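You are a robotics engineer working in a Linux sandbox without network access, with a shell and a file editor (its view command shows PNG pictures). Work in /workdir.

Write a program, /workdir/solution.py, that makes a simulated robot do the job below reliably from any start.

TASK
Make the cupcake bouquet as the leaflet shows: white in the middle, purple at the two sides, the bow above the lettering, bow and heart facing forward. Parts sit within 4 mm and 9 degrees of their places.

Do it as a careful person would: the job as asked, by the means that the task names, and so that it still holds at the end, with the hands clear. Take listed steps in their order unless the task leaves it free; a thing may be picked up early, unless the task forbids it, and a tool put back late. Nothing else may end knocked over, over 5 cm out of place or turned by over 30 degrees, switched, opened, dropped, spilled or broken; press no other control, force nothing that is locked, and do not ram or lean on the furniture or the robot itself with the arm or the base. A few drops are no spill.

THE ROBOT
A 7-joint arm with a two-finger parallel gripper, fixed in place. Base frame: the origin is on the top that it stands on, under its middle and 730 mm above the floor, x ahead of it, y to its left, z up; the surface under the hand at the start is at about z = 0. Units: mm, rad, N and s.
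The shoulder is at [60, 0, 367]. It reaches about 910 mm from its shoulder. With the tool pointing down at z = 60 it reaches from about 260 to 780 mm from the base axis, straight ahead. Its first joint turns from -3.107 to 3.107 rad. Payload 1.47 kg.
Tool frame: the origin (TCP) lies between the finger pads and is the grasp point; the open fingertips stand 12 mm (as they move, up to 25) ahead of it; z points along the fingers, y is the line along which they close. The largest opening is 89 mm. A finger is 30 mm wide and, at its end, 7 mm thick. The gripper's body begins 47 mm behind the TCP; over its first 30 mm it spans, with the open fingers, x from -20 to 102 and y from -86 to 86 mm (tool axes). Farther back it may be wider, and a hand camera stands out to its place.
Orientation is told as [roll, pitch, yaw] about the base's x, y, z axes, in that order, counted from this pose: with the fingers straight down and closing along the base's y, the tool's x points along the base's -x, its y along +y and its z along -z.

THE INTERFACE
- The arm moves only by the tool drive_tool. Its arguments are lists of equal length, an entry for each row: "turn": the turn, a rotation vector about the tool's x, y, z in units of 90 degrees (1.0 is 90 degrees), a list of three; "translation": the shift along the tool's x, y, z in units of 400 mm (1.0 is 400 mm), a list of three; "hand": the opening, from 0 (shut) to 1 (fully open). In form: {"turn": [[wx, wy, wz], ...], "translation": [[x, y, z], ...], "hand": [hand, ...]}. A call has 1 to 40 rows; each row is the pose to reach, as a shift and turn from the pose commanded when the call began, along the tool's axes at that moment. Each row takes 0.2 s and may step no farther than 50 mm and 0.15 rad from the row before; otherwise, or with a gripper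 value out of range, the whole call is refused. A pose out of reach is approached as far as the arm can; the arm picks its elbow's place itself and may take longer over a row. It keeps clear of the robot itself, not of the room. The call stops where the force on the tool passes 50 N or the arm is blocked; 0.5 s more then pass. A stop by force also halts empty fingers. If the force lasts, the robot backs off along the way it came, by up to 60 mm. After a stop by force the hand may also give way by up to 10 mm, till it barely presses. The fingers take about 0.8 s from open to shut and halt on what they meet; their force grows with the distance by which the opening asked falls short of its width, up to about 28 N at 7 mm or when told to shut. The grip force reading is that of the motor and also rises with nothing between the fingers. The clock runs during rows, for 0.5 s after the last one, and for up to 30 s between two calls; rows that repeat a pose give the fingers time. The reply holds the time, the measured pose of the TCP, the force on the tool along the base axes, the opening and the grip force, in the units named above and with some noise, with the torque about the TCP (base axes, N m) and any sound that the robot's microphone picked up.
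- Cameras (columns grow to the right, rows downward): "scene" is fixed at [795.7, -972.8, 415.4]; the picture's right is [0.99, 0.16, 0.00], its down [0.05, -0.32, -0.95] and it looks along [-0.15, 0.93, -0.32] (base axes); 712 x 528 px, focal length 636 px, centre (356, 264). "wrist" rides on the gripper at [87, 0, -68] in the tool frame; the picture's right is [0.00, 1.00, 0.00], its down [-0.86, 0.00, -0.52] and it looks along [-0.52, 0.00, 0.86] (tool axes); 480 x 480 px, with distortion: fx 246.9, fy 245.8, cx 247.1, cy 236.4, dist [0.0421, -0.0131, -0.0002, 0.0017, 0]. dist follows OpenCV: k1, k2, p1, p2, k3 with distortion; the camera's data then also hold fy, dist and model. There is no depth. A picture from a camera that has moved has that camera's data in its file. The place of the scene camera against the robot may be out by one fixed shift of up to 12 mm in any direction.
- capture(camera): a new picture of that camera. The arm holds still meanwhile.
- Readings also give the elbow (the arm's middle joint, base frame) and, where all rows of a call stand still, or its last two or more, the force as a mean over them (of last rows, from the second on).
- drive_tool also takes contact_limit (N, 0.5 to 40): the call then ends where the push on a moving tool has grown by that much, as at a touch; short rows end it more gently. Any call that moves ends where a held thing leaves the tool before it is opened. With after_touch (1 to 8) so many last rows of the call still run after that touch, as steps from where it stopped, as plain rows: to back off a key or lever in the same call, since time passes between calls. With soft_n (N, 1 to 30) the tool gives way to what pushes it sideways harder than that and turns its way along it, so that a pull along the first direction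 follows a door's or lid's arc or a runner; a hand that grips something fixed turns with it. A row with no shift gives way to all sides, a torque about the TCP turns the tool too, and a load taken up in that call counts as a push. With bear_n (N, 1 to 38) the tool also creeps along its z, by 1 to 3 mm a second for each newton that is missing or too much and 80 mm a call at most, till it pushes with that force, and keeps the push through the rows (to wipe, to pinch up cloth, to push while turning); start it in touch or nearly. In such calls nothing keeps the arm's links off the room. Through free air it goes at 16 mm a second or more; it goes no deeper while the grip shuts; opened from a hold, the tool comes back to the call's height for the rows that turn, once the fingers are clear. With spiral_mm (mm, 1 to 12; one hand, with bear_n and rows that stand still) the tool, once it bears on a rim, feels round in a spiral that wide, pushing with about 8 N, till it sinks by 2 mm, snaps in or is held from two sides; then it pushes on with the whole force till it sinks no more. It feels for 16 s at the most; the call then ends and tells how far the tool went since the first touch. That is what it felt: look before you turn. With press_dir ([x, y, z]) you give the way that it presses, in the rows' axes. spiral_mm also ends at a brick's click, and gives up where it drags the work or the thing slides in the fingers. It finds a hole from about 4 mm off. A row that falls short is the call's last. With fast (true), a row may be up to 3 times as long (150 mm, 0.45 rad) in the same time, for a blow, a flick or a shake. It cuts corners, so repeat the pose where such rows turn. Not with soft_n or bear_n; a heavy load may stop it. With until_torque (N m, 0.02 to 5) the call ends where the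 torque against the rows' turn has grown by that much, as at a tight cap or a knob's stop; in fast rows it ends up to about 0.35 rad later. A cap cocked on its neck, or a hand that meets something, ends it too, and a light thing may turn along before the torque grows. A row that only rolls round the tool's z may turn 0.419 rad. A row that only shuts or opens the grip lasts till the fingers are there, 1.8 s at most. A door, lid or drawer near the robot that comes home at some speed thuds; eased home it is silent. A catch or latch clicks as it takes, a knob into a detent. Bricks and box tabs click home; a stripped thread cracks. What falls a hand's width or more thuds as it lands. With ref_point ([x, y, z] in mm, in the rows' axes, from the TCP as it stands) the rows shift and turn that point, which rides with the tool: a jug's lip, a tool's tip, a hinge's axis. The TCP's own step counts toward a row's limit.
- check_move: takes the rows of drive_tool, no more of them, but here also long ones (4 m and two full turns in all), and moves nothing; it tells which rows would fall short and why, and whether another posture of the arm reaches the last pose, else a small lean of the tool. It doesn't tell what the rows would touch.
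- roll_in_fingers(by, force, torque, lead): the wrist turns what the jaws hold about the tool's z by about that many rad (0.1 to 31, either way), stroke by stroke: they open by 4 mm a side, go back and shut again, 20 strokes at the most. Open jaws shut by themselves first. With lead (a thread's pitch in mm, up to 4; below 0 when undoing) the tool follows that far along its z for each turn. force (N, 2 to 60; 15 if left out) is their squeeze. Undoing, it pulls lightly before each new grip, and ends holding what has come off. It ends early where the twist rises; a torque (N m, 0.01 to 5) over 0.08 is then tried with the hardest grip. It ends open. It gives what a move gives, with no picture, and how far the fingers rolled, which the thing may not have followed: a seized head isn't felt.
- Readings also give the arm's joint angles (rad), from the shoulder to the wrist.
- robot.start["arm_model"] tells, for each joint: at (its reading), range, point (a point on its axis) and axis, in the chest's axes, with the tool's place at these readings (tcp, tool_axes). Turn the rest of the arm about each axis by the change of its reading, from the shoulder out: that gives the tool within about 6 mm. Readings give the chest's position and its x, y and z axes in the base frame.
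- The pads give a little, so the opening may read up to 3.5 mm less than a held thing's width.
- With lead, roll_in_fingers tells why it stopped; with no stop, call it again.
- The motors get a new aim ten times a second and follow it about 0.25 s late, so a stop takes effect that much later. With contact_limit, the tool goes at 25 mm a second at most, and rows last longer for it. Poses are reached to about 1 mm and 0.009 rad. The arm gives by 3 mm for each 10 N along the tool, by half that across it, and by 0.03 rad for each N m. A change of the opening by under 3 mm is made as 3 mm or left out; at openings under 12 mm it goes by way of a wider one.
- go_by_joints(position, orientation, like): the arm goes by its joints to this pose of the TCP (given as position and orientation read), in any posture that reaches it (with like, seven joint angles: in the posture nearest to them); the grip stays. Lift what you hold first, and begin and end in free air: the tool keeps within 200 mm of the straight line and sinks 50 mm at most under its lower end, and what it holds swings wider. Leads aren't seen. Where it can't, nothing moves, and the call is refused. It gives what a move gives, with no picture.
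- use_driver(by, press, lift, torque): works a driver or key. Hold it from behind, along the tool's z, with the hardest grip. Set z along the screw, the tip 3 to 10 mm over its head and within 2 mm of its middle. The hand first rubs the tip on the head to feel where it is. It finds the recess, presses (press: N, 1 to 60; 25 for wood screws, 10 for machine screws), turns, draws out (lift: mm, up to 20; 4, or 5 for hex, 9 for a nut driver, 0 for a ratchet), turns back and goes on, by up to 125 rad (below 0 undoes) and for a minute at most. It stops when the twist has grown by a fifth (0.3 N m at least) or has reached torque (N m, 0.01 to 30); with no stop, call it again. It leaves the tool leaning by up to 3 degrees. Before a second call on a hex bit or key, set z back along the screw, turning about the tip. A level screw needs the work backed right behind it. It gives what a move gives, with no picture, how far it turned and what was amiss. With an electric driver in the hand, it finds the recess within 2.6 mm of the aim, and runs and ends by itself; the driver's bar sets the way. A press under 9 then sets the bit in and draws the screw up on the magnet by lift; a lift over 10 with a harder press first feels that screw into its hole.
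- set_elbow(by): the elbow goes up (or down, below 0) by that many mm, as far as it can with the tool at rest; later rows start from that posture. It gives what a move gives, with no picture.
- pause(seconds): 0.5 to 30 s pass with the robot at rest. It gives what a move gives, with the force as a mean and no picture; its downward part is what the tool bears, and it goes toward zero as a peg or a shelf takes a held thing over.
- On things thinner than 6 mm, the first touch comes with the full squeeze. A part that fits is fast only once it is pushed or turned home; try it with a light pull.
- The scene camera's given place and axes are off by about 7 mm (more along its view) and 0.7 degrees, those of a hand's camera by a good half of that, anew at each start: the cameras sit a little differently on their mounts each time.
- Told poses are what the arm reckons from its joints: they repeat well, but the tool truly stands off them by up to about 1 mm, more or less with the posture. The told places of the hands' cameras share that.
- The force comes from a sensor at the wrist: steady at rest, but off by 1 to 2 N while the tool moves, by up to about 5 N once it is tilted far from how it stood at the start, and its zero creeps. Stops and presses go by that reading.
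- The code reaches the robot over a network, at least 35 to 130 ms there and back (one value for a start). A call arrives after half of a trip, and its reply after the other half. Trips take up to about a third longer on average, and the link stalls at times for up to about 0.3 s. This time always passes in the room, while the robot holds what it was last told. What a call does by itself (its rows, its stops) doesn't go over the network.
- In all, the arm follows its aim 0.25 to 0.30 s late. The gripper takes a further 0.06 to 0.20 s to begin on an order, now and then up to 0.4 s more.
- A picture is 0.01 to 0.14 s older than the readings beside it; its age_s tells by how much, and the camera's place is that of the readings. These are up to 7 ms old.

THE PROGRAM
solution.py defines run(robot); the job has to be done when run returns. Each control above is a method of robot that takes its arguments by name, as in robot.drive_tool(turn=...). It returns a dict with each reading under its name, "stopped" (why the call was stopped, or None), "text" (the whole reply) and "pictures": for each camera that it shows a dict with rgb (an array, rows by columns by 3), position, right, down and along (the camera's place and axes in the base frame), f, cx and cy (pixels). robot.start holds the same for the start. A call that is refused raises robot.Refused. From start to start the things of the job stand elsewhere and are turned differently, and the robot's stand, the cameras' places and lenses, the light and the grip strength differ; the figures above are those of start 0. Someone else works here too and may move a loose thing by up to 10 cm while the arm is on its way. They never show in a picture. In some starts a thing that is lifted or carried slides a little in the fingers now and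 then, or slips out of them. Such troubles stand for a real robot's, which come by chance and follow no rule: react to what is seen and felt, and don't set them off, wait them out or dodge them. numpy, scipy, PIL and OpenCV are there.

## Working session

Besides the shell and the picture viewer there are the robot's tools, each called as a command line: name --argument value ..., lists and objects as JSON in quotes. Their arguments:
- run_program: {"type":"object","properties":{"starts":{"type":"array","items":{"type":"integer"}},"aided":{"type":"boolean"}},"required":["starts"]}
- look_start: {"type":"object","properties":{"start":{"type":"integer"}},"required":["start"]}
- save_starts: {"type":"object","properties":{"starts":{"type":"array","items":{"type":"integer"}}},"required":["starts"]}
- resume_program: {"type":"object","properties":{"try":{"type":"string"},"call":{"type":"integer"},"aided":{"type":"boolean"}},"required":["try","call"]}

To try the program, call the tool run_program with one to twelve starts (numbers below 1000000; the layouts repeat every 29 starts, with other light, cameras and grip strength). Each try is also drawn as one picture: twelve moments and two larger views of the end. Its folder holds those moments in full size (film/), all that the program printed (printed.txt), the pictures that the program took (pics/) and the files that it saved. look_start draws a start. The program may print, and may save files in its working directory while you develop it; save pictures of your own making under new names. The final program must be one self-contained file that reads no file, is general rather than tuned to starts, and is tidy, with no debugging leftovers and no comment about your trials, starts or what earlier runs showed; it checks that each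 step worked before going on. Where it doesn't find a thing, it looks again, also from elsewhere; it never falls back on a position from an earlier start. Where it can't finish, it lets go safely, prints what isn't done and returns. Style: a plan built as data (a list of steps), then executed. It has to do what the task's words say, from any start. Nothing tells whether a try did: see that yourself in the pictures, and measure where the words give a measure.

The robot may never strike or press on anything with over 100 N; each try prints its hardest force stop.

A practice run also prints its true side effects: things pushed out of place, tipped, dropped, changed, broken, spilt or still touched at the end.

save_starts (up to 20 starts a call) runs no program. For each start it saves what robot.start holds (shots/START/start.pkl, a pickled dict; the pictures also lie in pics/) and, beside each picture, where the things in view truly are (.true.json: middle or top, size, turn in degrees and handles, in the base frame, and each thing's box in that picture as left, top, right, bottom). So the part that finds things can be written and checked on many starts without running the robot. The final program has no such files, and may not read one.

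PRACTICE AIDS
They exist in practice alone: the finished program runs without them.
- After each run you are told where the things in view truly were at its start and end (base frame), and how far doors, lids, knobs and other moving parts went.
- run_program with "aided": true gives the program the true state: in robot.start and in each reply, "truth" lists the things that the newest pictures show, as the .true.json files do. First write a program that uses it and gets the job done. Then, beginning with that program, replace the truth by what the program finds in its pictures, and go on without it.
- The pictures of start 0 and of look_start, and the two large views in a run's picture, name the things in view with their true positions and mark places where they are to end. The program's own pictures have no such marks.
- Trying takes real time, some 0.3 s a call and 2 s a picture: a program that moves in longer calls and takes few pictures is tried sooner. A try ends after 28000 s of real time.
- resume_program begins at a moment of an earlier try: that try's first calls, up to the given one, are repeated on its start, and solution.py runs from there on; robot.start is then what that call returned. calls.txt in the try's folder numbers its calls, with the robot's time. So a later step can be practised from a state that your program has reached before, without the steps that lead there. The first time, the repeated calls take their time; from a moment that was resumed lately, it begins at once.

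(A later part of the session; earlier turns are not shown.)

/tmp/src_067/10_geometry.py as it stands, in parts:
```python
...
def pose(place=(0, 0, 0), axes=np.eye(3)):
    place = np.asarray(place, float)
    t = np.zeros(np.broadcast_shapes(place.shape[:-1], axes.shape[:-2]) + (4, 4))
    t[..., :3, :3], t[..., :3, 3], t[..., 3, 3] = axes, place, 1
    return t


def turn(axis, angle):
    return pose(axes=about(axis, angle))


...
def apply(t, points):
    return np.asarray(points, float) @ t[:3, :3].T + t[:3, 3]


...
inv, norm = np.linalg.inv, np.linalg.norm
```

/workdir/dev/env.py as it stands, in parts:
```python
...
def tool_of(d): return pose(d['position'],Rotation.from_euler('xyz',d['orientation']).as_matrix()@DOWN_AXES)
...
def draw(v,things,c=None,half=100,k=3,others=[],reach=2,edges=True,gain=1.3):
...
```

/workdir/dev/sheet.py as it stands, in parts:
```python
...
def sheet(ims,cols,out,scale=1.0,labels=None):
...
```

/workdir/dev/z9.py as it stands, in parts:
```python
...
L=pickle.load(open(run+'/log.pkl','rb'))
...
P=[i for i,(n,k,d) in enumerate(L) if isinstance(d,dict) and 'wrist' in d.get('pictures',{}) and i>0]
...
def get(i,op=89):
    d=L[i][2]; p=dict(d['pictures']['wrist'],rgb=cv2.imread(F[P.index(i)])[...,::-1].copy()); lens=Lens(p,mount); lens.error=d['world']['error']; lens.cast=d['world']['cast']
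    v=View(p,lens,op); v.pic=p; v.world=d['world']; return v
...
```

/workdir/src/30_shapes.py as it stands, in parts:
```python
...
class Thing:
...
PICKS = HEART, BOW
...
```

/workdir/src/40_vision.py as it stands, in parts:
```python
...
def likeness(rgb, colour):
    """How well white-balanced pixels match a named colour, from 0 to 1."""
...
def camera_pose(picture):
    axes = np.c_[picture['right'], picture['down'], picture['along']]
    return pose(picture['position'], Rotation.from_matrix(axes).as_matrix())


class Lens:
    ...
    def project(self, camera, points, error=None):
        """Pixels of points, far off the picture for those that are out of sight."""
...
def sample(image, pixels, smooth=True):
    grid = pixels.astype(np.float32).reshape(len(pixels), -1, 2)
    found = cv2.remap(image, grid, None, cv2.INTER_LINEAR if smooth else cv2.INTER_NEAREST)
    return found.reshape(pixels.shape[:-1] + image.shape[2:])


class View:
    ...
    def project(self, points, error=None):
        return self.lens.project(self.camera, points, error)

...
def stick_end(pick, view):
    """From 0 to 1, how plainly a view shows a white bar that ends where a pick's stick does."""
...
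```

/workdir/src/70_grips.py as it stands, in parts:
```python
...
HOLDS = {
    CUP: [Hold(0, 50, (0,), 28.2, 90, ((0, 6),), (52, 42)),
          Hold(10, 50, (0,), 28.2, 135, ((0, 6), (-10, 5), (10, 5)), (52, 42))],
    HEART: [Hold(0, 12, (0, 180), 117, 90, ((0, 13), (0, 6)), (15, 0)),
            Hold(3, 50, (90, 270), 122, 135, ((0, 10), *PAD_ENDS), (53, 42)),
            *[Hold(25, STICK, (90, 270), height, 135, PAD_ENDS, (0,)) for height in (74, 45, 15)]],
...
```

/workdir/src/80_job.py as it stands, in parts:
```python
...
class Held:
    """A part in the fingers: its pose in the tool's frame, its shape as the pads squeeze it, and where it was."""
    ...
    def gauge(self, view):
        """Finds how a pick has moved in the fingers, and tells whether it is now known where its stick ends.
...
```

```bash
cd /workdir; cat src/40_vision.py
```

```text
# ---------------------------------------------------------------- pictures

COLOURS = {  # hue and its spread in degrees, then the saturations from which it counts at all and in full
    'green': (138, 30, 0.12, 0.3), 'olive': (90, 22, 0.18, 0.3), 'leaf': (120, 45, 0.14, 0.26),
    'pink': (335, 20, 0.12, 0.3), 'red': (357, 13, 0.4, 0.58), 'purple': (272, 27, 0.12, 0.28),
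    'wood': (35, 15, 0.28, 0.45), 'golden': (44, 24, 0.25, 0.62)}


def ramp(x, zero, one):
    return np.clip((x - zero) / (one - zero), 0, 1)


def likeness(rgb, colour):
    """How well white-balanced pixels match a named colour, from 0 to 1."""
    pixels = np.ascontiguousarray(rgb, np.float32).reshape(1, -1, 3)
    hue, saturation, value = cv2.cvtColor(pixels, cv2.COLOR_RGB2HSV)[0].T.reshape((3,) + rgb.shape[:-1])
    if colour == 'white':
        return ramp(saturation, 0.33, 0.21) * ramp(value, 55, 85)
    if colour == 'black':
        return ramp(saturation, 0.4, 0.28) * ramp(value, 130, 60)
    centre, spread, low, high = COLOURS[colour]
    off = np.abs((hue - centre + 180) % 360 - 180)
    match = ramp(off, spread + 5, spread - 5) * ramp(saturation, low, high) * ramp(saturation * value, 5, 10)
    if colour == 'green':  # against the light, the leaves on a cup look almost black
        return np.maximum(match, 0.8 * ramp(value, 70, 55) * ramp(off, 90, 60) * ramp(saturation, 0.03, 0.08))
    return match


def camera_pose(picture):
    axes = np.c_[picture['right'], picture['down'], picture['along']]
    return pose(picture['position'], Rotation.from_matrix(axes).as_matrix())


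class Lens:
    """What holds for all pictures of the wrist camera: its mount, its colour cast and its errors."""

    def __init__(self, picture, mount):
        self.mount = mount
        self.focal = np.array([picture['f'], picture['fy']])
        self.centre = np.array([picture['cx'], picture['cy']])
        self.distortion = picture['dist']
        self.error = np.r_[np.zeros(6), -0.003, -0.5, -0.5]  # shift, turn, focal length, centre
        self.doubt = np.diag([3, 3, 4, 0.007, 0.007, 0.007, 0.003, 0.7, 0.7])
        pixels = cv2.blur(picture['rgb'].astype(np.float32), (5, 5))[:280].reshape(-1, 3) + 1
        tints = (pixels / pixels.mean(1, keepdims=True))[(pixels.max(1) < 250) & (pixels.min(1) > 0.7 * pixels.max(1))]
        shared = [(np.abs(tints[::20] - tint).max(1) < 0.02).sum() for tint in tints[::500]]
        self.cast = np.median(tints[np.abs(tints - tints[::500][np.argmax(shared)]).max(1) < 0.04], 0)  # the grey table

    def project(self, camera, points, error=None):
        """Pixels of points, far off the picture for those that are out of sight."""
        error = self.error if error is None else error
        axes = camera[:3, :3] @ cv2.Rodrigues(error[3:6])[0]
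        local = (points - apply(camera, error[:3])) @ axes
        depth = np.maximum(local[..., 2], np.hypot(local[..., 0], local[..., 1]) / 8 + 1e-6)
        x, y = local[..., 0] / depth, local[..., 1] / depth
        k1, k2, p1, p2, k3 = self.distortion
        r = np.minimum(x * x + y * y, 2.2)
        gain = 1 + r * (k1 + r * (k2 + r * k3))
        bent = np.stack([x * gain + 2 * p1 * x * y + p2 * (r + 2 * x * x),
                         y * gain + 2 * p2 * x * y + p1 * (r + 2 * y * y)], -1)
        return bent * self.focal * (1 + error[6]) + self.centre + error[7:9]


def gripper_shapes(opening):
    """Convex pieces, in tool axes, of what the wrist camera sees of the gripper."""
    half, tip = opening / 2, fingertip(opening)
    end = block((-15, 15), (half, half + 8), [tip])
    root = block((-15, 15), (half, half + 12), [tip - 40])
    joint = block((-16, 16), (half, half + 24), (tip - 38, tip - 62))
    knuckle = block((-16, 16), (half + 20, half + 46), (tip - 72, tip - 95))
    side = [np.r_[end, root], np.r_[joint, knuckle], np.r_[joint, block((-16, 16), (8, 30), [-50])]]
    return side + [points * (1, -1, 1) for points in side] + [block((-24, 26), (-75, 75), (-46, -68))]


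def sample(image, pixels, smooth=True):
    grid = pixels.astype(np.float32).reshape(len(pixels), -1, 2)
    found = cv2.remap(image, grid, None, cv2.INTER_LINEAR if smooth else cv2.INTER_NEAREST)
    return found.reshape(pixels.shape[:-1] + image.shape[2:])


class View:
    """One picture of the wrist camera; given the opening, the gripper is masked out."""

    def __init__(self, picture, lens, opening=None):
        self.lens, self.camera = lens, camera_pose(picture)
        self.eye = self.camera[:3, 3]
        self.tool = self.camera @ inv(lens.mount)
        self.rgb = cv2.GaussianBlur(picture['rgb'].astype(np.float32), (0, 0), 0.6) / lens.cast
        free = np.ones(self.rgb.shape[:2], np.uint8)
        for points in gripper_shapes(opening) if opening is not None else ():
            self.paint(free, apply(self.tool, points), 0)
        self.free = cv2.erode(free, np.ones((3, 3)), borderValue=0)

    def project(self, points, error=None):
        return self.lens.project(self.camera, points, error)

    def paint(self, canvas, points, value):
        """Paints as much of a convex piece as lies before the camera."""
        depth = (points - self.eye) @ self.camera[:3, 2] - 5
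        front, back = depth > 0, depth <= 0
        share = depth[front, None] / (depth[front, None] - depth[back])
        cuts = points[front, None] + (points[back] - points[front, None]) * share[..., None]
        if front.any():
            pixels = self.project(np.r_[points[front], cuts.reshape(-1, 3)])
            cv2.fillConvexPoly(canvas, cv2.convexHull(np.round(pixels * 16).astype(np.int32)), value, shift=4)

    def shows(self, point):
        return bool(sample(self.free, self.project(point[None]), smooth=False)[0])

    def without(self, things):
        """The same view with these things masked out."""
        view = copy.copy(self)
        view.free = self.free.copy()
        for thing in things:
            for part in thing.kind.parts:
                self.paint(view.free, apply(thing.pose, part.points), 0)
        view.free = cv2.erode(view.free, np.ones((5, 5)))
        return view

    def layers(self, thing, others):
        """Which part each pixel shows: 0 if unknown, 1 for the background, 2 + i for part i of the thing."""
        sight = thing.middle - self.eye
        stack = []
        for other in [thing] + others:
            line = other.middle - self.eye
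            if angle_between(sight, line) > 1.3 * (thing.kind.radius / norm(sight) + other.kind.radius / norm(line)):
                continue
            rank, top = 0, Z if other.tilt < 50 * DEG else -other.axis * np.sign(other.axis @ line)
            for i, part in enumerate(other.kind.parts):
                centre = apply(other.pose, part.centre)
                if part.facing is None:
                    rank = other.middle[2] + (centre - other.middle) @ top - 0.3 * norm(centre - self.eye) + part.layer
                elif unit(self.eye - centre) @ other.pose[:3, :3] @ part.facing < 0.1 + 2.5 / part.radius:
                    continue
                stack.append((rank, 2 + i if other is thing else 0, apply(other.pose, part.points)))
        canvas, begun = np.ones_like(self.free), False
        for _, label, points in sorted(stack, key=lambda entry: entry[0]):
            begun = begun or label > 0
            if begun:
                self.paint(canvas, points, label)
        return canvas * self.free


# ---------------------------------------------------------------- fitting shapes to pictures

Edges = namedtuple('Edges', 'view points normals pixels found')


def outline(view, thing, part):
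    """Points along a part's outline, in the thing's frame, with their outward directions in the picture."""
    pixels = view.project(apply(thing.pose, part.points))
    ring = cv2.convexHull(pixels.astype(np.float32), returnPoints=False)[:, 0]
    after = np.roll(ring, -1)
    sides = pixels[after] - pixels[ring]
    ends = np.r_[0, np.cumsum(norm(sides, axis=1) + 1e-9)]
    count = int(np.clip(ends[-1] / 3, 14, 70))
    side, share = np.divmod(np.interp((np.arange(count) + 0.5) / count * ends[-1], ends, np.arange(len(ends))), 1)
    side, share = side.astype(int), share[:, None]
    points = part.points[ring[side]] * (1 - share) + part.points[after[side]] * share
    return points, unit(sides[side, ::-1] * (1, -1))


def edge_strength(profiles, colour):
    """How much each place on colour profiles, running outward in half pixels, looks like a part's edge."""
    slope = profiles[:, 5:-3] - profiles[:, 3:-5]
    if colour == 'hollow':
        return np.maximum(slope[..., 1], 0) * likeness(profiles[:, 6:-2], 'green') * 2
    match, contrast = likeness(profiles, colour), norm(slope, axis=2)
    if colour in COLOURS:
        tint = np.cos(COLOURS[colour][0] * DEG - around(3))
        contrast = np.maximum(0.3 * contrast - slope @ tint, 0.2 * contrast)
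    return contrast * np.maximum(match[:, :-8] - match[:, 8:] * (0.85 if colour == 'white' else 1), 0)


def find_edges(view, thing, others, reach):
    """Seeks the visible outline of a thing up to `reach` mm from where its pose puts it."""
    canvas = view.layers(thing, others)
    colours = np.array(['unknown', 'background'] + [str(part.colour) for part in thing.kind.parts])
    span = max(2.0, reach * view.lens.focal[0] / norm(thing.middle - view.eye))
    steps = np.arange(-round(2 * span) - 4, round(2 * span) + 5) / 2
    rows = [(np.zeros((0, 3)), np.zeros((0, 2)), np.zeros((0, 2)), np.zeros(0, bool))]
    for i, part in enumerate(thing.kind.parts):
        if not part.traced:
            continue
        points, normals = outline(view, thing, part)
        pixels = view.project(apply(thing.pose, points))
        inside, outside = (sample(canvas, pixels + normals * s, smooth=False) for s in (-1.0, 2.5))
        own = (inside == 2 + i) | ((inside == 3 + i) & (colours[inside] == 'hollow'))
        seen = own & (outside > 0) & (colours[outside] != part.colour) & (colours[outside] != 'hollow')
        if part.colour == 'hollow':
            seen &= outside > 1  # a rim thinner than this is not resolved
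        if not seen.any():
            continue
        points, normals, pixels = points[seen], normals[seen], pixels[seen]
        strength = edge_strength(sample(view.rgb, pixels[:, None] + normals[:, None] * steps[:, None]), part.colour)
        before, peak, after = strength[:, :-2], strength[:, 1:-1], strength[:, 2:]
        worth = np.sqrt(peak) * (peak >= before) * (peak >= after) * (peak > 1.5) / (1 + (steps[5:-5] / span) ** 2)
        best = np.arange(len(points)), worth.argmax(1)
        offset = steps[5:-5][best[1]] + (after - before)[best] / np.maximum(4 * (2 * peak - before - after)[best], 1e-3)
        found = worth[best] > 0
        rows.append((points, normals, pixels + normals * (offset * found)[:, None], found))
    return Edges(view, *(np.concatenate(column) for column in zip(*rows)))


def misses(edges, at, error=None):
    """How many pixels the edges that were found lie off the outline of a thing at the given pose."""
    return np.concatenate([((e.view.project(apply(at, e.points), error) - e.pixels) * e.normals).sum(1)[e.found]
                           for e in edges] + [np.zeros(0)])


def fit(thing, views, others, spread, reach, frame=None, calibrate=False):
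    """The thing, moved so that its outlines lie on the edges in the views.

    `spread` tells how far it may be off, as a shift and a turn in its own axes or those of `frame`.
    With `calibrate`, the errors of the lens are estimated along with it.
    """
    if not views:
        return thing
    lens = views[0].lens
    pivot = pose(thing.kind.middle, np.eye(3) if frame is None else (inv(thing.pose) @ frame)[:3, :3])
    state, error = np.zeros(15 if calibrate else 6), lens.error
    certainty = np.eye(len(state))

    def placed(x):
        return thing.pose @ pivot @ twist(x[:6] * spread) @ inv(pivot)

    def residuals(x):
        return misses(edges, placed(x), error + lens.doubt @ x[6:] if calibrate else None)

    for _ in range(14):
        edges = [find_edges(view, Thing(thing.kind, placed(state)), others, reach) for view in views]
        miss = residuals(state)
        if len(miss) < 8:
            break
        slopes = np.stack([(residuals(state + 0.01 * step) - miss) * 100 for step in np.eye(len(state))], 1)
        change, left = np.zeros(len(state)), miss
        for _ in range(5):
            noise = max(0.4, 0.15 * reach, 1.5 * np.median(np.abs(left)))
            weighted = slopes.T / (4 * (noise ** 2 + left ** 2))
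            certainty = weighted @ slopes + np.eye(len(state))
            change = -np.linalg.solve(certainty, weighted @ miss + state)
            left = miss + slopes @ change
        state = state + change
        if calibrate:
            lens.error = error + lens.doubt @ state[6:]
        moved = np.abs(left - miss).mean()
        if moved < 0.05 and reach < 2:
            break
        reach *= 0.85 if moved > 1 else 0.5
    if calibrate:
        lens.doubt = lens.doubt @ np.linalg.cholesky(inv(certainty)[6:, 6:])
    return Thing(thing.kind, placed(state))


def coverage(thing, views, others):
    """From 0 to 1, how well a thing's visible surface shows each of its colours, and that surface in mm2."""
    matched, area = Counter(), Counter()
    for view in views:
        pixel = (norm(thing.middle - view.eye) / view.lens.focal[0]) ** 2
        canvas = view.layers(thing, others)
        inner = np.flatnonzero(cv2.erode(canvas, np.ones((3, 3))) > 1)
        labels, pixels = canvas.ravel()[inner], view.rgb.reshape(-1, 3)[inner]
        for label in np.unique(labels):
            colour = thing.kind.parts[label - 2].colour
            if colour:
                colour = colour.replace('hollow', 'green')
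                match = likeness(pixels[labels == label], colour)
                matched[colour] += match.sum() * pixel
                area[colour] += len(match) * pixel
    if not area:
        return 0, 0
    if thing.kind.name in (PINK.name, PURPLE.name):
        matched['golden'] = max(matched['golden'], area['golden'] / 4)  # foil may mirror the grey table instead
    shares = [(matched[colour] + 1) / (area[colour] + 5) for colour in area]
    return np.exp(np.average(np.log(shares), weights=np.sqrt(list(area.values())))), sum(area.values())


def support(thing, views, others):
    """The share of a thing's visible outline that lies on edges in the views."""
    hits = sought = 0
    for view in views:
        edges = find_edges(view, thing, others, 2)
        tolerance = 0.8 * max(1, view.lens.focal[0] / norm(thing.middle - view.eye))
        hits += np.exp(-0.5 * (misses([edges], thing.pose) / tolerance) ** 2).sum()
        sought += len(edges.found)
    return hits / (sought + 3)


def evidence(thing, views, others):
    """From 0 to 1, how well the views bear out that the thing is there."""
    return support(thing, views, others) * coverage(thing, views, others)[0]


def drift(old_view, old_frame, view, frame):
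    """The shift of the fine pattern of shade about a frame's origin between two views, or None if it is lost.

    It is told along the frame's x and its z, the line of sight. A squeeze or a swivel scales the pattern unevenly,
    so only what its width and height have in common counts as a change of distance.
    """
    def pattern(image, pixels):
        values = sample(image, pixels)
        return unit(values - values.mean(-1, keepdims=True))

    def mismatch(move):
        return -pattern(new, pixels + np.tensordot(move, moved - pixels, 1)) @ sought

    greys = (each.rgb.mean(2) + 5 for each in (old_view, view))
    old, new = (np.clip(grey / cv2.GaussianBlur(grey, (0, 0), 3), 0.9, 1.1) for grey in greys)
    patch = block(range(-17, 18), range(-17, 18), [0])
    patch = patch[norm(patch, axis=1) < 17.5]
    shrink = -patch / norm(frame[:3, 3] - view.eye)
    sought = pattern(old, old_view.project(apply(old_frame, patch)))
    pixels, *moved = (view.project(apply(frame, patch + step)) for step in (0, X, Y, shrink * X, shrink * Y))
    moves = np.array(list(itertools.product(np.arange(-10, 10.1, 0.6), np.arange(-3, 3.1, 0.6), *[(-7, 0, 7)] * 2)))
    simplex = moves[mismatch(moves).argmin()] + np.eye(5, 4) * (0.3, 0.3, 2, 2)
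    best = minimize(mismatch, simplex[0], method='Nelder-Mead', options=dict(initial_simplex=simplex, xatol=0.1))
    print('   drift', f'{-best.fun:.2f}', best.x, file=_LOG)
    return best.x[0] * X + np.median([0, *best.x[2:]]) * Z if best.fun < -0.36 else None


def stick_end(pick, view):
    """From 0 to 1, how plainly a view shows a white bar that ends where a pick's stick does."""
    corners = view.project(apply(pick.pose, pick.kind.parts[0].points))
    foot, top = corners[::2], corners[1::2]
    along = unit(foot.mean(0) - top.mean(0))
    end = foot[np.argsort(foot @ along)[-2:]].mean(0)
    side = along[::-1] * (1, -1) * (norm(foot - end, axis=1).min() + 4)
    steps = np.outer(np.linspace(0.3, 4, 8), along)
    spine = view.project(apply(pick.pose, np.outer(np.linspace(4, 30, 8), Z))) - end
    white = likeness(sample(view.rgb, end + [spine, -steps, steps, side - steps, -side - steps]), 'white').mean(1)
    return ramp(white[0], 0.3, 0.65) * white[1] * np.prod(1 - white[2:])


def lens_from_fingers(pictures, mount):
    """A lens corrected so that the fully open fingers show where they really are."""
    def trial(picture, shift):
        lens = copy.deepcopy(plain)
        lens.error[:3] = shift
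        view = View(picture, lens)
        fingers = fit(Thing(FINGERS, view.tool), [view], [], (0.2, 0.2, 0.3, 0.003, 0.003, 0.003), 12, calibrate=True)
        return support(fingers, [view], []), lens

    def best(chosen, shifts):
        return max(itertools.starmap(trial, itertools.product(chosen, shifts)), key=lambda pair: pair[0])[1]

    plain = Lens(pictures[0], mount)
    rough = best(pictures[::3], np.r_[np.zeros((1, 3)), block((-8, 8), (-8, 8), (-9, 9))])
    return best(pictures, [0.7 * rough.error[:3]])
```

```bash
cd /workdir; cat src/60_arm.py src/70_grips.py
```

```text
# ---------------------------------------------------------------- moving the arm

RISES = 60, 130, 230  # heights over a pose from which the arm may come down to it
TOLLS = {25: 1, 6: 12, 2: 100}  # how dear a swing is that keeps so far off things
GENTLE_LEG = 100  # parts are carried in legs this short, on which the arm gathers little speed


class Trouble(Exception):
    """Something went wrong in a way that another attempt may mend."""
    blame = 8  # the cost that it adds to the tool pose aimed at


class NoWay(Trouble):
    """The arm cannot get to a posture."""
    blame = 25


class Lost(Trouble):
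    """A thing is not where it was thought to be."""

    def __init__(self, kind, place):
        super().__init__(f'the {kind.name} is not where it was')
        self.kind, self.place = kind, place


def neutral(azimuth):
    """A high pose near the column, from which the whole table can be reached."""
    outward = about(2, azimuth) @ X
    return pose(SHOULDER * X + 420 * outward + 440 * Z, axes_along(-Z, outward))


def bearing(place):
    return math.atan2(place[1], place[0] - SHOULDER[0])


def swing_path(a, b):
    """Postures evenly between two postures, and the places of the TCP in them."""
    path = np.linspace(a, b, 6 + int(np.abs(b - a).max() / 0.04))
    return path, forward(path)[0][:, :3, 3]


def swing_is_clear(a, b, hand, things, room):
    """Whether the arm can swing from one posture to another, with up to this much room the farther from both."""
    path, track = swing_path(a, b)
    gaps = clearance(*robot_balls(path, hand), things)
    ends = [gaps[i] - 2 + 0.1 * np.maximum(norm(track - track[i], axis=1) - 60, 0) for i in (0, -1)]
    return bool((gaps >= np.minimum(np.minimum(*ends), room)).all())


def legs(a, b, longest):
    """The ends of the pieces of a swing that are each straight enough, and roll the arm little enough, for one call."""
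    _, track = swing_path(a, b)
    line = np.linspace(track[0], track[-1], len(track))
    straight = norm(track - line, axis=1).max() < 160 and track[:, 2].min() > line[:, 2].min() - 35
    if straight and np.abs(b - a)[[2, 4]].max() < 0.75 and norm(np.diff(track, axis=0), axis=1).sum() < longest:
        return [b]
    return legs(a, (a + b) / 2, longest) + legs((a + b) / 2, b, longest)


def stopovers(posture, least_rise):
    """Postures by way of which the arm may leave or reach a posture; the last is the neutral one."""
    tool = forward(posture)[0]
    away = about(2, bearing(tool[:3, 3])) @ X * np.clip((500 - norm(tool[:2, 3])) / 400, -0.6, 0.6)
    ways = Z, Z + away, Z - tool[:3, 2] * (1, 1, 0)
    raised = [pose(way * rise) @ tool for rise in RISES if rise >= least_rise for way in ways]
    high = postures([neutral(bearing(tool[:3, 3]))])[0]
    return [q for q in (*postures(raised, near=posture), np.r_[high[:4], posture[4:]], high) if np.isfinite(q[0])]


def route(start, goal, hand, things, least_rise):
    """The shortest clear way from one posture to another as a list of swings, or None."""
    leaving, reaching = stopovers(start, least_rise), stopovers(goal, least_rise)
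    nodes = np.array([start, *leaving, (leaving[-1] + reaching[-1]) / 2, *reaching, goal])
    lengths = 0.5 + norm(nodes - nodes[:, None], axis=2) - 0.5 * np.eye(len(nodes))
    allowed = np.tile(np.r_[clearance(*robot_balls(nodes[:-1], hand), things) > 8, True], (len(nodes), 1))
    if least_rise and forward(start)[0][2, 3] < 350:
        allowed[0, len(leaving) + 1:] = False
    if least_rise and forward(goal)[0][2, 3] < 350:
        allowed[:-len(reaching) - 1, -1] = False
    queue, reached = [(0, 0, [0], 0)], set()
    while queue:
        _, cost, way, room = heapq.heappop(queue)
        last = way[-1]
        if last in reached or last and not swing_is_clear(*nodes[way[-2:]], hand, things, room):
            continue
        if last == len(nodes) - 1:
            return list(itertools.pairwise(nodes[way]))
        reached.add(last)
        for i, (room, toll) in itertools.product(np.flatnonzero(allowed[last]), TOLLS.items()):
            so_far = cost + toll * lengths[last, i]
            heapq.heappush(queue, (so_far + lengths[i, -1], so_far, way + [i], room))
    return None


class Arm:
    def __init__(self, robot):
        self.robot = robot
        self.asked = FULL_OPENING
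        self.note(robot.start)

    def note(self, reply, aim=None):
        """Takes in the readings. `aim` is the pose last commanded, from which the next rows count."""
        self.tool = pose(reply['position'], Rotation.from_euler('xyz', reply['orientation']).as_matrix() @ DOWN_AXES)
        self.joints = np.array(reply['joint angles'])
        self.opening, self.grip_force = reply['opening'], reply['grip_force']
        self.stopped = reply.get('stopped')
        self.aim = self.tool if aim is None or self.stopped or apart(aim, self.tool)[0] > 4 else aim

    def drive(self, rows, opening, **options):
        self.asked = opening
        reply = self.robot.drive_tool(turn=(rows[:, 3:] / (math.pi / 2)).tolist(),
                                      translation=(rows[:, :3] / 400).tolist(),
                                      hand=[float(opening) / FULL_OPENING] * len(rows), **options)
        self.note(reply, None if {'soft_n', 'bear_n'} & set(options) else self.aim @ twist(rows[-1]))

    def grip(self, opening):
        self.drive(np.zeros((1, 6)), opening)

    def await_steady_grip(self):
        """Waits until the fingers, which may chatter on a soft part, have come to rest."""
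        readings = []
        for _ in range(20):
            readings.append((self.opening, self.grip_force))
            if len(readings) > 2 and (np.ptp(readings[-3:], axis=0) < (0.6, 1.5)).all():
                return
            self.note(self.robot.pause(seconds=0.6), self.aim)

    def slide(self, goal, pace=20.0, **options):
        """Goes straight towards a pose, `pace` mm a row, and tells how far from it the tool ended."""
        step = untwist(inv(self.aim) @ goal)
        count = int(np.clip(math.ceil(max(norm(step[:3]) / pace, norm(step[3:]) / 0.08)), 1, 40))
        self.drive(step * np.arange(1, count + 1)[:, None] / count, self.asked, **options)
        distance, angle = apart(self.tool, goal)
        return max(distance, 60 * angle)

    def bear(self, direction, stroke=(0, 0, 0), **forces):
        """Presses in a direction, for three seconds on the spot or slowly along a stroke."""
        axes = self.tool[:3, :3]
        rows = np.linspace(0, np.r_[stroke @ axes, 0, 0, 0], 40 if any(stroke) else 15)
        self.drive(rows, self.asked, press_dir=(direction @ axes).tolist(), **forces)

    def swing(self, posture):
        """Goes by the joints and tells whether it arrived.

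        If that is refused, it feels its way straight there or, if the tool has to turn, goes in two halves.
        """
        goal = forward(posture)[0]
        orientation = Rotation.from_matrix(goal[:3, :3] @ DOWN_AXES).as_euler('xyz')
        try:
            self.note(self.robot.go_by_joints(position=goal[:3, 3].tolist(), orientation=orientation.tolist(),
                                              like=posture.tolist()), goal)
        except self.robot.Refused:
            distance, angle = apart(self.tool, goal)
            if angle > 15 * DEG:
                return self.swing((self.joints + posture) / 2) and self.swing(posture)
            if distance > 1.2 * RISES[-1] or angle > 3 * DEG:
                raise
            if self.slide(goal, pace=5, contact_limit=5) > 5 and not self.stopped:
                raise
        return apart(self.tool, goal)[0] < 5

    def travel(self, goal, hand, things, carrying):
        """Takes a clear way to a posture, and tells whether the arm arrived or was stopped on the way."""
        for least_rise in (0, *RISES):
            way = route(self.joints, goal, hand, things, least_rise)
            if way:
                ends = [end for a, b in way for end in legs(a, b, GENTLE_LEG if carrying else np.inf)]
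                with contextlib.suppress(self.robot.Refused):
                    return all(self.swing(end) and not (carrying and self.stopped) for end in ends)
        raise NoWay('the arm has no clear way')


# ---------------------------------------------------------------- choosing grips

Hold = namedtuple('Hold', [
    'cost',
    'width',  # of the part, between the pads
    'turns',  # of that line from the part's y, in degrees
    'height',  # of that line on the part
    'lean',  # how far the fingers may lean from the part's axis, in degrees
    'spots',  # where the line may meet the pads: off their middle and behind their ends, the best first
    'squeeze'])  # the openings to ask for, one after the other
PAD_ENDS = (0, 4), (-11, 4), (11, 4), (0, 3), (-13, 3), (13, 3)
HOLDS = {
    CUP: [Hold(0, 50, (0,), 28.2, 90, ((0, 6),), (52, 42)),
          Hold(10, 50, (0,), 28.2, 135, ((0, 6), (-10, 5), (10, 5)), (52, 42))],
    HEART: [Hold(0, 12, (0, 180), 117, 90, ((0, 13), (0, 6)), (15, 0)),
            Hold(3, 50, (90, 270), 122, 135, ((0, 10), *PAD_ENDS), (53, 42)),
            *[Hold(25, STICK, (90, 270), height, 135, PAD_ENDS, (0,)) for height in (74, 45, 15)]],
    BOW: [Hold(0, 14, (0, 180), 78, 90, ((0, 12), (0, 6)), (17, 0)),
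          Hold(3, 55, (90, 270), 78, 135, ((0, 10), *PAD_ENDS), (58, 47)),
          *[Hold(25, STICK, (90, 270), height, 135, PAD_ENDS, (0,)) for height in (35, 15)]],
    **{kind: [Hold(0, 48, (0,), 29, 90, ((0, 12), (0, 8)), (52, 43.3)),
              Hold(10, 48, (0,), 29, 135, ((0, 12), (0, 6), (-9, 6), (9, 6)), (52, 43.3))] for kind in CUPCAKES}}
SET_DOWN = {CUP: (0, 50, 90), HEART: (90,), BOW: (90,),  # the tilts, in degrees, at which a part may be set down
            **{kind: (0, 76, 108) for kind in CUPCAKES}}
HOVER, LIFT = 70.0, 50.0
RELEASE = 9.0  # how much wider than a part the fingers open to let it go
BACK_TO_FRONT = 30  # the cost of turning a pick round; its two faces look alike
STICK_HIDDEN = 15  # the cost of a lean at which a pick's head hides its stick from the camera
CAMERA_LOW = 1  # the cost of the opposite lean, for the other parts
DRAG_OPENING = 13.0

Grip = namedtuple('Grip', 'cost hold tool opening posture')  # `tool` is told in the part's frame
Drag = namedtuple('Drag', 'cost tool stroke posture')


def symmetries(kind):
    return turn(2, around(2 if kind in PICKS else 24))


def on_pot(thing):
    return lowest(thing) > 50


def way_out(thing):
    """A part that stands in a socket is drawn out along its axis, any other straight up."""
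    return thing.axis if on_pot(thing) and thing.tilt < 40 * DEG else Z


def freeing(thing):
    """The stroke that takes a part out of its socket, or just off the table."""
    socketed = on_pot(thing) or thing.kind not in CUPCAKES and thing.tilt < 12 * DEG
    return way_out(thing) * (SEAT_DEPTH[thing.kind] + 6 if socketed else 8)


def lifts(thing, tool, hand, others):
    """The strokes that free a gripped part and take it up, past whatever overhangs it or the hand."""
    points = np.vstack([part.points[::2] for part in thing.kind.parts])
    centres, radii = np.r_[apply(thing.pose, points), apply(tool, hand[:, :3])], np.r_[0 * points[:, 0], hand[:, 3]]
    first, straight = freeing(thing), way_out(thing) * LIFT
    ends = np.r_[[straight, -HOVER * tool[:3, 2]], lathe((20, LIFT), (45, LIFT), (45, first[2] + 20), sides=12)]
    tracks = np.r_[np.linspace(first, ends, 6)[1:], [ends + 25 * Z, ends + 50 * Z]]
    gaps = np.minimum(clearance(centres + tracks[:, :, None], radii, others), 9)
    merit = gaps[:5].min(0) + gaps.mean(0) / 2 - norm(ends - straight, axis=1) / 20
    best = np.argmax(merit - 100 * np.isnan(postures(pose(ends) @ tool)[:, 0]))
    return [first, ends[best] - first] if best else [straight]


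def lying_poses(kind, place, tilt):
    """Poses in which a part with this tilt is let go at a place: on the table or, a flat pick, just over it."""
    things = [resting(kind, np.r_[place, 0], yaw, tilt) for yaw in around(8 if tilt else 1)]
    return [pose((2 * (kind in PICKS) - lowest(thing)) * Z) @ thing.pose for thing in things]


def stroke_costs(tools, strokes, hand, things):
    """The cost of working at each tool pose, going there and away straight along the strokes.

    It is infinite where that cannot be done. Also gives the postures at the first stroke's far end.
    """
    costs, hovers = np.full(len(tools), np.inf), np.zeros((len(tools), 7))
    gap = clearance(*hand_at(tools, hand), things)
    left = np.flatnonzero(gap > 1.5)
    q = postures(tools[left])
    left, q = left[np.isfinite(q[:, 0])], q[np.isfinite(q[:, 0])]
    costs[left] = awkwardness(q)
    for stroke in strokes[::-1]:
        hovers[left] = postures((pose(stroke) @ tools)[left], near=q)
        smooth = np.abs(hovers[left] - q).max(1) < 0.8
        costs[left[~smooth]] = np.inf
        left, q = left[smooth], q[smooth]
        costs[left] += 0.5 * awkwardness(hovers[left])
        for share in (0, 0.15, 0.35, 0.65, 1):
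            gap[left] = np.minimum(gap[left], clearance(*robot_balls(q + (hovers[left] - q) * share, hand), things))
    return np.where(gap > 1.2, costs + 15 / np.maximum(gap, 1), np.inf), hovers


def distrust(tools, failed):
    """What tool poses cost for being like those that have led to trouble; too much of it rules them out."""
    costs = np.zeros(len(tools))
    for tool, blame in failed:
        off = tools - tool
        costs += blame * ((norm(off[:, :3, 3], axis=1) < 25) & (norm(off[:, :3, :3], axis=(1, 2)) < 0.5))
    return np.where(costs > 40, np.inf, costs)


def placings(kind, grips, width, targets, things, failed):
    """For each grip, each target pose and each turn that leaves the part looking the same:
    the part's pose, the cost of putting it there and the posture from which to do so."""
    ends = np.concatenate([target @ symmetries(kind) for target in targets])
    outward = np.repeat([way_out(Thing(kind, target)) for target in targets], len(symmetries(kind)), 0)
    hand = np.r_[hand_balls(width + RELEASE), hand_balls(width - 5)]
    tools = (ends @ grips[:, None]).reshape(-1, 4, 4)
    hover = HOVER + 25 * (kind is HEART)  # until it is gauged, its stick stays above the cupcakes
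    costs, hovers = stroke_costs(tools, [np.tile(outward * hover, (len(grips), 1))], hand, things)
    costs += distrust(tools, failed)
    if width == STICK and ends[0, 2, 2] > 0.5:  # on their way out, the fingers would take a standing pick along
        costs += np.inf
    if kind in PICKS:
        costs[1::2] += BACK_TO_FRONT
    return ends, costs.reshape(len(grips), -1), hovers.reshape(len(grips), -1, 7)


def useful_grips(kind, targets, things, failed, hold):
    """The grips of a hold with which a part can be put at one of the targets, and at what cost."""
    options = [(*spot, turned * DEG, lean * DEG) for spot in hold.spots for turned in hold.turns
               for lean in range(-hold.lean, hold.lean + 1, 15)]
    sides, depths, turns, leans = np.transpose(options)
    grips = (pose(hold.height * Z, about(2, turns) @ DOWN_AXES) @ turn(1, leans)
             @ pose(np.outer(sides, X) + np.outer(depths - fingertip(hold.width - 2), Z)))
    costs = hold.cost + placings(kind, grips, hold.width, targets, things, failed)[1].min(1)
    costs += (leans / 0.6) ** 2 + 0.4 * (depths[0] - depths) + 0.5 * np.abs(sides)
    costs += STICK_HIDDEN * (leans > 0) if kind in PICKS else CAMERA_LOW * (leans < -20 * DEG)
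    return grips[np.isfinite(costs)], costs[np.isfinite(costs)]


def taking_costs(thing, grips, opening, eye, others):
    """The cost of taking a part with each grip, and the posture from which to go in."""
    tools, hand = thing.pose @ grips, hand_balls(opening)
    back = -HOVER * tools[:, :3, 2]
    costs, hovers = stroke_costs(tools, [back, freeing(thing)], hand, others)
    costs[clearance(*hand_at(tools, hand), [thing]) < 1] = np.inf
    sights = tools[:, :3, :3] @ eye + tools[:, :3, 3] + back - thing.middle
    hidden = clearance(thing.middle + sights[:, None] * np.linspace(0.25, 1, 8)[:, None], 8, others) < 0
    return costs + 6 * hidden, hovers


def best_grip(thing, useful, eye, others, failed):
    """The best of the grips that `useful` gives for each hold, unlike the tool poses that have failed; or None."""
    best, least = None, np.inf
    spins = symmetries(thing.kind)[:1 if thing.kind in PICKS else None]
    for hold in HOLDS[thing.kind]:
        if least < hold.cost + 4 or not len(useful(hold)[0]):
            continue
        grips, later = useful(hold)
        grips = (spins @ grips[:, None]).reshape(-1, 4, 4)
        extra = np.repeat(later, len(spins)) + distrust(thing.pose @ grips, failed)
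        for spare, tight in ((16, 0), (8, 3)):
            if least > extra.min() + tight + 1:
                costs, hovers = taking_costs(thing, grips, hold.width + spare, eye, others)
                costs += extra + tight
                i = costs.argmin()
                if costs[i] < least:
                    best, least = Grip(costs[i], hold, grips[i], hold.width + spare, hovers[i]), costs[i]
    return best


def best_drag(pick, others):
    """The way to draw a fallen pick by its head to a free place within easy reach; or None."""
    hand = hand_balls(DRAG_OPENING)
    head = apply(pick.pose, np.vstack([part.points for part in pick.kind.parts[1:]])) + 3 * Z
    strokes = lathe((50, 0), (90, 0), (140, 0), sides=24)
    strokes = strokes[clearance(head + np.linspace(0, strokes, 16)[1:, :, None], 0, others).min(0) > 0.5]
    ends = pick.middle + strokes
    crowding = (clearance((ends[:, None] + lathe((55, 0), (70, 110), sides=12))[:, :, None], 0, others) < 0).mean(1)
    later = np.abs(norm((ends - SHOULDER)[:, :2], axis=1) - 400) + 500 * crowding
    drags = []
    for lean, heading, roll in itertools.product((0.4, 0.8, 1.5), around(12), around(4)):
        axes = axes_along(about(2, heading) @ X * lean - Z, Z) @ about(2, roll)
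        lowest_edge = -15 * math.cos(roll), (DRAG_OPENING / 2 + 7) * math.sin(roll), fingertip(DRAG_OPENING)
        tool = pose(np.r_[pick.middle[:2], head[:, 2].max()] - axes @ lowest_edge, axes)
        costs, hovers = stroke_costs(np.tile(tool, (len(strokes), 1, 1)), [-HOVER * axes[:, 2], strokes], hand, others)
        costs += later + 20 * (roll > 0)
        drags += [Drag(costs[i], tool, strokes[i], hovers[i]) for i in np.flatnonzero(costs < np.inf)]
    return min(drags, key=lambda drag: drag.cost, default=None)
```

```bash
cd /workdir; cat dev/a11.py; echo ------; cat dev/z13.py; echo -----; grep -n "NUDGES" src/*; cat src/55_plan.py | sed -n 1,80p
```

```text
import sys
src=open('z9.py').read().split("if __name__")[0].replace('070_start192',sys.argv[1]).replace(' and i>0','').replace("inv(tool_of(L[1][2]))@camera_pose(L[2][2]","inv(tool_of(L[0][2]))@camera_pose(L[0][2]"); exec(src)
def G(n):
    i=P[n]; return get(i,[d['opening'] for nm,k,d in L[:i] if isinstance(d,dict) and 'opening' in d][-1])
def heldthing(v): return Thing(KINDS[v.world['held'][0]],v.tool@v.world['held'][1])
def calls(a,b):
    for i in range(a,b):
        n,k,d=L[i]
        if isinstance(d,dict) and 'position' in d and n!='capture': print(i,d['tag'].split('/')[-2:],np.array(d['position']),np.array(d['force']),d['opening'],d['grip_force'],(d.get('stopped') or '')[:40])
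if __name__=='__main__':
    ims=[];ns=eval(sys.argv[2])
    for n in ns:
        v=G(n); ims.append(draw(v,[heldthing(v)] if v.world['held'] else [],apply(v.tool,np.array([25,0,25])),130,1.5,edges=False,gain=1.2))
    sheet(ims,4,'/tmp/m.png',1,[str(n) for n in ns])
    if len(sys.argv)>3: calls(*eval(sys.argv[3]))
------
import sys
for run_,ns,hi in (('069_start189',(3,4,5,6,7,15,16),0),('071_start196',(25,26,27,28,29,33,34,35,36,37,38,39),1)):
    src=open('z9.py').read().split("if __name__")[0].replace('070_start192',run_); exec(src)
    def G(n):
        i=P[n]; return get(i,[d['opening'] for nm,k,d in L[:i] if isinstance(d,dict) and 'opening' in d][-1])
    for n in ns:
        w=L[P[n]][2].get('world',{})
        kind={k.name:k for k in PICKS}.get(w['held'][0])
        h=Held(Thing(kind,np.eye(4)),HOLDS[kind][hi],w['held'][1],12); v=G(n); ok=h.gauge(v)
        print(run_,n,ok,np.round((inv(w['held'][1])@h.pose)[:3,3],1),round(stick_end(Thing(kind,v.tool@h.pose),v),2))
-----
src/55_plan.py:20:NUDGES = [(0, 0), (3.3, 0), (-3.3, 0), (6.6, 0), (-6.6, 0), (0, 2), (0, -2)]  # along the pads, across them
src/80_job.py:508:            for x, y, _ in NUDGES @ np.array([np.cross(across, Z), across]):


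# ---------------------------------------------------------------- the plan, in the leaflet's order

Step = namedtuple('Step', 'stage kind socket')

PLAN = [Step(1, CUP, name) for name in ROUND_SOCKETS] + [
    Step(2, PURPLE, 'left'),
    Step(2, PURPLE, 'right'),
    Step(2, PINK, 'back left'),
    Step(2, PINK, 'back right'),
    Step(2, PINK, 'front left'),
    Step(2, PINK, 'front right'),
    Step(2, WHITE, 'middle'),
    Step(3, HEART, 'back'),
    Step(4, BOW, 'front')]

FOOT_HEIGHT = {CUP: -20, HEART: -22, BOW: -22, WHITE: 3, PINK: 3, PURPLE: 3}  # over the socket's mouth
SEAT_DEPTH = {CUP: 20, HEART: 22, BOW: 22, WHITE: 13, PINK: 13, PURPLE: 13}  # how far a part goes in
NUDGES = [(0, 0), (3.3, 0), (-3.3, 0), (6.6, 0), (-6.6, 0), (0, 2), (0, -2)]  # along the pads, across them
SAG = {BOW: turn(0, 1.7 * DEG), **{kind: pose((0, -2.2, 0.5), about(0, 1.5 * DEG)) for kind in CUPCAKES}}


def seat(step):
    """Where a step's part belongs, in the pot's frame."""
    return SOCKETS[step.socket] @ pose(FOOT_HEIGHT[step.kind] * Z)


def at_rest(step):
    """Where it comes to rest: in a leaning seat with some play, a part settles against the lower wall."""
    return seat(step) @ SAG[step.kind] if step.kind in SAG and step.socket != 'middle' else seat(step)


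def in_place(thing, wanted):
    """Whether a part sits within 4 mm and 9 degrees. A pick's head sways by 3 mm more, as its stick has play."""
    sway, turned = (3, apart(thing.pose, wanted.pose)[1]) if thing.kind in PICKS else (0, 0)
    return (norm(thing.middle - wanted.middle) < 4 + sway and angle_between(thing.axis, wanted.axis) < 9 * DEG
            and min(turned, math.pi - turned) < 9 * DEG)


# ---------------------------------------------------------------- what stands on the table

class Table:
    def __init__(self):
        self.pot = self.rack = self.leaflet = None
        self.pot_gone = True  # if it has been seen, its last place is kept clear of all the same
        self.loose = []
        self.done = []
        self.ground = []  # places where parts have stood, and so where there is table

    def seated(self, step):
        return Thing(as_seated(step.kind), self.pot.pose @ at_rest(step))

    def targets(self, step, thing):
        """The poses in which a thing may fill a step's place. A fallen pick no longer tells which face is its front."""
        spins = around(2 if thing.kind in PICKS and thing.tilt > 12 * DEG else 1)
        return self.seated(step).pose @ turn(2, spins)

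    def around_pot(self):
        return [thing for thing in [STAND, self.rack, self.leaflet] + self.loose if thing]

    def things(self, but=None):
        """Everything known, but for one thing or one step's part."""
        seated = [self.seated(step) for step in self.done if step != but and self.pot]
        return [thing for thing in self.around_pot() + [self.pot] + seated if thing and thing is not but]

    def bouquet(self):
        """The pot and all that has been put on it, as one shape."""
        parts = [part.moved(at_rest(step)) for step in self.done for part in as_seated(step.kind).parts]
        return Kind('bouquet', POT.parts + parts, POT.middle[2])

    def missing(self, held=None):
        wanted = Counter(step.kind for step in PLAN if step not in self.done)
        wanted.update({POT: self.pot_gone, RACK: not self.rack, LEAFLET: not self.leaflet})
        return wanted - Counter([thing.kind for thing in self.loose] + [held])

    @staticmethod
    def gone(thing, views, others):
        """Whether the views plainly show that a thing is no longer where it was."""
        near = [view for view in views if view.shows(thing.middle) and norm(view.eye - thing.middle) < 650]
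```

```bash
cd /workdir; cat dev/a12.py; cat dev/sum.sh; cat dev/build.sh; ls tries 2>/dev/null | tail -5; ls | head -40
```

```text
import sys; sys.argv=['','072_start214']
from a11 import *
print(L[600][2]['text'][:400])
v=G(172); T=table_of(v.world); q=np.array(L[655][2]['joint angles']); print(q, forward(q)[0])
h=Held(Thing(BOW,np.eye(4)),v,HOLDS[BOW][1],v.world['held'][1],55); hand=np.r_[hand_balls(55),h.balls()]
print('gap',clearance(*robot_balls(q[None],hand),T.things()))
for s in stopovers(q,0):
    path,track=swing_path(q,s); g=clearance(*robot_balls(path,hand),T.things()); print(s,forward(s)[0][:3,3],swing_is_clear(q,s,hand,T.things(),6),np.round(g[::max(1,len(g)//10)]))
print([l[:2] if not isinstance(l[2],str) else l[2][:150] for l in L[657:665] if isinstance(l[2],str)])
calls(650,666)
#!/bin/sh
# notable events of a run
cd /workdir
for d in runs/$1*; do
  echo "== ${d#*start}: $(tail -1 $d/dev.txt) $(cat $d/printed.txt) $(grep 'seat heart' $d/dev.txt | tail -1 | cut -c9-80)"
  grep -h "RAISED\|STOP\|NOTE\|Error\|REFUSED\|MISSING" $d/dev.txt | grep -v "take .*RAISED\|approach .*RAISED\|insert .*RAISED\|put_down.*RAISED\|attempt.*Lost\|resists\|lower_into/slide.*as much\|lift NOTE\|held 0.[23]\|on pot NOTE.* 0\.0\|on pot NOTE.*e-0" | sed -e 's/execute.attempt.//; s/the force on the tool changed by as much.*/TOUCH/; s/; the commanded pose.*//; s/.*MISSING/MISSING/' | cut -c1-${2:-130}
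done
#!/bin/sh
cd /workdir
if [ "$1" = final ]; then cat src/*.py | grep -v 'file=_LOG' > solution.py; else cat src/*.py dev/wrap.py > solution.py; fi
python3 -m py_compile solution.py && rm -rf __pycache__; wc -l solution.py
dev
mont.py
pics
runs
shots
solution.py
src
start0
v
```

```bash
cd /workdir; cp -r src /tmp/src_pre073; cat > dev/a14.py <<'EOF'
import sys
for run_,ns,hi in (('069_start189',(3,4,5,6,7,15,16),0),('071_start196',(25,26,27,28,29,33,34,35,36,37,38,39),1),('072_start214',(153,154,155,156),0)):
    src=open('z9.py').read().split("if __name__")[0].replace('070_start192',run_)
    if run_.startswith('072'): src=src.replace(' and i>0','').replace("inv(tool_of(L[1][2]))@camera_pose(L[2][2]","inv(tool_of(L[0][2]))@camera_pose(L[0][2]")
    exec(src)
    def G(n):
        i=P[n]; return get(i,[d['opening'] for nm,k,d in L[:i] if isinstance(d,dict) and 'opening' in d][-1])
    for n in ns:
        w=L[P[n]][2].get('world',{})
        if not w['held']: continue
        kind={k.name:k for k in PICKS}.get(w['held'][0])
        v=G(n)
        h=Held(Thing(kind,np.eye(4)),v,HOLDS[kind][hi],w['held'][1],12);  ok=h.gauge(v)
        print(run_,n,ok,np.round((inv(w['held'][1])@h.pose)[:3,3],1),round(stick_end(Thing(kind,v.tool@h.pose),v),2))
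EOF
cd dev; time python3 a14.py 2>&1 | tail -50
```

```text
069_start189 3 True [0. 0. 0.] 0.94
069_start189 4 True [20.8 -1.   2.5] 0.95
069_start189 5 True [20.8 -1.   2.6] 0.95
069_start189 6 True [0. 0. 0.] 0.65
069_start189 7 True [0. 0. 0.] 0.08
069_start189 15 True [-0.  0.  0.] 0.82
069_start189 16 True [0. 0. 0.] 0.0
071_start196 25 True [-0. -0.  0.] 0.0
071_start196 26 True [-0. -0.  0.] 0.7
071_start196 27 True [-0. -0.  0.] 0.71
071_start196 28 True [-0. -0.  0.] 0.77
071_start196 29 False [ 6.6 -2.  -1.7] 0.0
071_start196 33 False [18.1  2.4  1.2] 0.0
071_start196 34 False [ 2.  -1.2 -1. ] 0.0
071_start196 35 True [-0.  0.  0.] 0.88
071_start196 36 True [-0.  0.  0.] 0.88
071_start196 37 True [-0.  0.  0.] 0.86
071_start196 38 False [ 2.7 -2.8 -1. ] 0.0
071_start196 39 True [8.5 0.4 0.6] 0.93
072_start214 153 True [ 0.  0. -0.] 0.0
072_start214 154 True [ -0.6 -19.1   2.8] 0.73
072_start214 155 True [ -0.6 -19.1   2.8] 0.73
072_start214 156 True [-0. -0.  0.] 0.0
real	0m5.654s
user	0m5.201s
sys	0m0.145s
```

```bash
cd /workdir/dev; cat > a15.py <<'EOF'
import sys
ims=[];labs=[]
for run_,ns in (('072_start214',(155,)),('069_start189',(4,)),('071_start196',(39,))):
    src=open('z9.py').read().split("if __name__")[0].replace('070_start192',run_)
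    if run_.startswith('072'): src=src.replace(' and i>0','').replace("inv(tool_of(L[1][2]))@camera_pose(L[2][2]","inv(tool_of(L[0][2]))@camera_pose(L[0][2]")
    exec(src)
    def G(n):
        i=P[n]; return get(i,[d['opening'] for nm,k,d in L[:i] if isinstance(d,dict) and 'opening' in d][-1])
    for n in ns:
        w=L[P[n]][2].get('world',{}); kind={k.name:k for k in PICKS}.get(w['held'][0]); v=G(n)
        t=Thing(kind,v.tool@w['held'][1]); pivot=pose(t.middle,v.tool[:3,:3]); a=np.linspace(-0.4,0.4,161)
        sw=pivot@turn(1,a)@inv(pivot)
        s=np.array([stick_end(Thing(kind,x@t.pose),v) for x in sw])
        print(run_,n,[(round(x,3),round(y,2)) for x,y in zip(a,s) if y>0.3])
        b=Thing(kind,sw[s.argmax()]@t.pose)
        for th in (t,b):
            sp=v.project(apply(th.pose,np.outer(np.linspace(0,30,16),Z)))
            print('   ',np.round(likeness(sample(v.rgb,sp[None]),'white')[0],1))
        ims+= [draw(v,[],apply(t.pose,20*Z),60,4,edges=False,gain=1.2),draw(v,[t,b],apply(t.pose,20*Z),60,4,edges=False,gain=1.2)]; labs+=[run_,'']
sheet(ims,2,'/tmp/m.png',1,labs)
EOF
python3 a15.py | sed 's/np.float[0-9]*//g'
```

```text
072_start214 155 [((-0.03), (0.32)), ((-0.025), (0.39)), ((-0.02), (0.47)), ((-0.015), (0.52)), ((-0.01), (0.5)), ((-0.005), (0.47)), ((0.0), (0.46)), ((0.005), (0.45)), ((0.01), (0.42)), ((0.015), (0.37)), ((0.02), (0.32)), ((0.195), (0.34)), ((0.2), (0.39)), ((0.205), (0.45)), ((0.21), (0.51)), ((0.215), (0.57)), ((0.22), (0.62)), ((0.225), (0.67)), ((0.23), (0.7)), ((0.235), (0.71)), ((0.24), (0.67)), ((0.245), (0.6)), ((0.25), (0.54)), ((0.255), (0.47)), ((0.26), (0.4)), ((0.265), (0.33))]
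    [1. 1. 1. 1. 1. 1. 1. 1. 1. 1. 1. 1. 1. 1. 1. 1.]
    [0.8 0.8 0.7 0.3 1.  1.  1.  1.  1.  1.  1.  1.  1.  1.  1.  1. ]
069_start189 4 [((-0.195), (0.44)), ((-0.19), (0.6)), ((-0.185), (0.75)), ((-0.18), (0.9)), ((-0.175), (0.95)), ((-0.17), (0.81)), ((-0.165), (0.66)), ((-0.16), (0.51)), ((-0.155), (0.36))]
    [0.  0.  0.  0.  0.  0.  0.  0.  0.  0.  0.  0.  0.  0.  0.  0.4]
    [1. 1. 1. 1. 1. 1. 1. 1. 1. 1. 1. 1. 1. 1. 1. 1.]
071_start196 39 []
    [0.  0.3 0.5 0.7 0.8 0.8 1.  1.  1.  1.  1.  1.  1.  0.  0.  0. ]
    [0.5 0.6 0.8 0.9 1.  1.  1.  1.  1.  1.  1.  0.6 0.  0.  0.  0. ]
```

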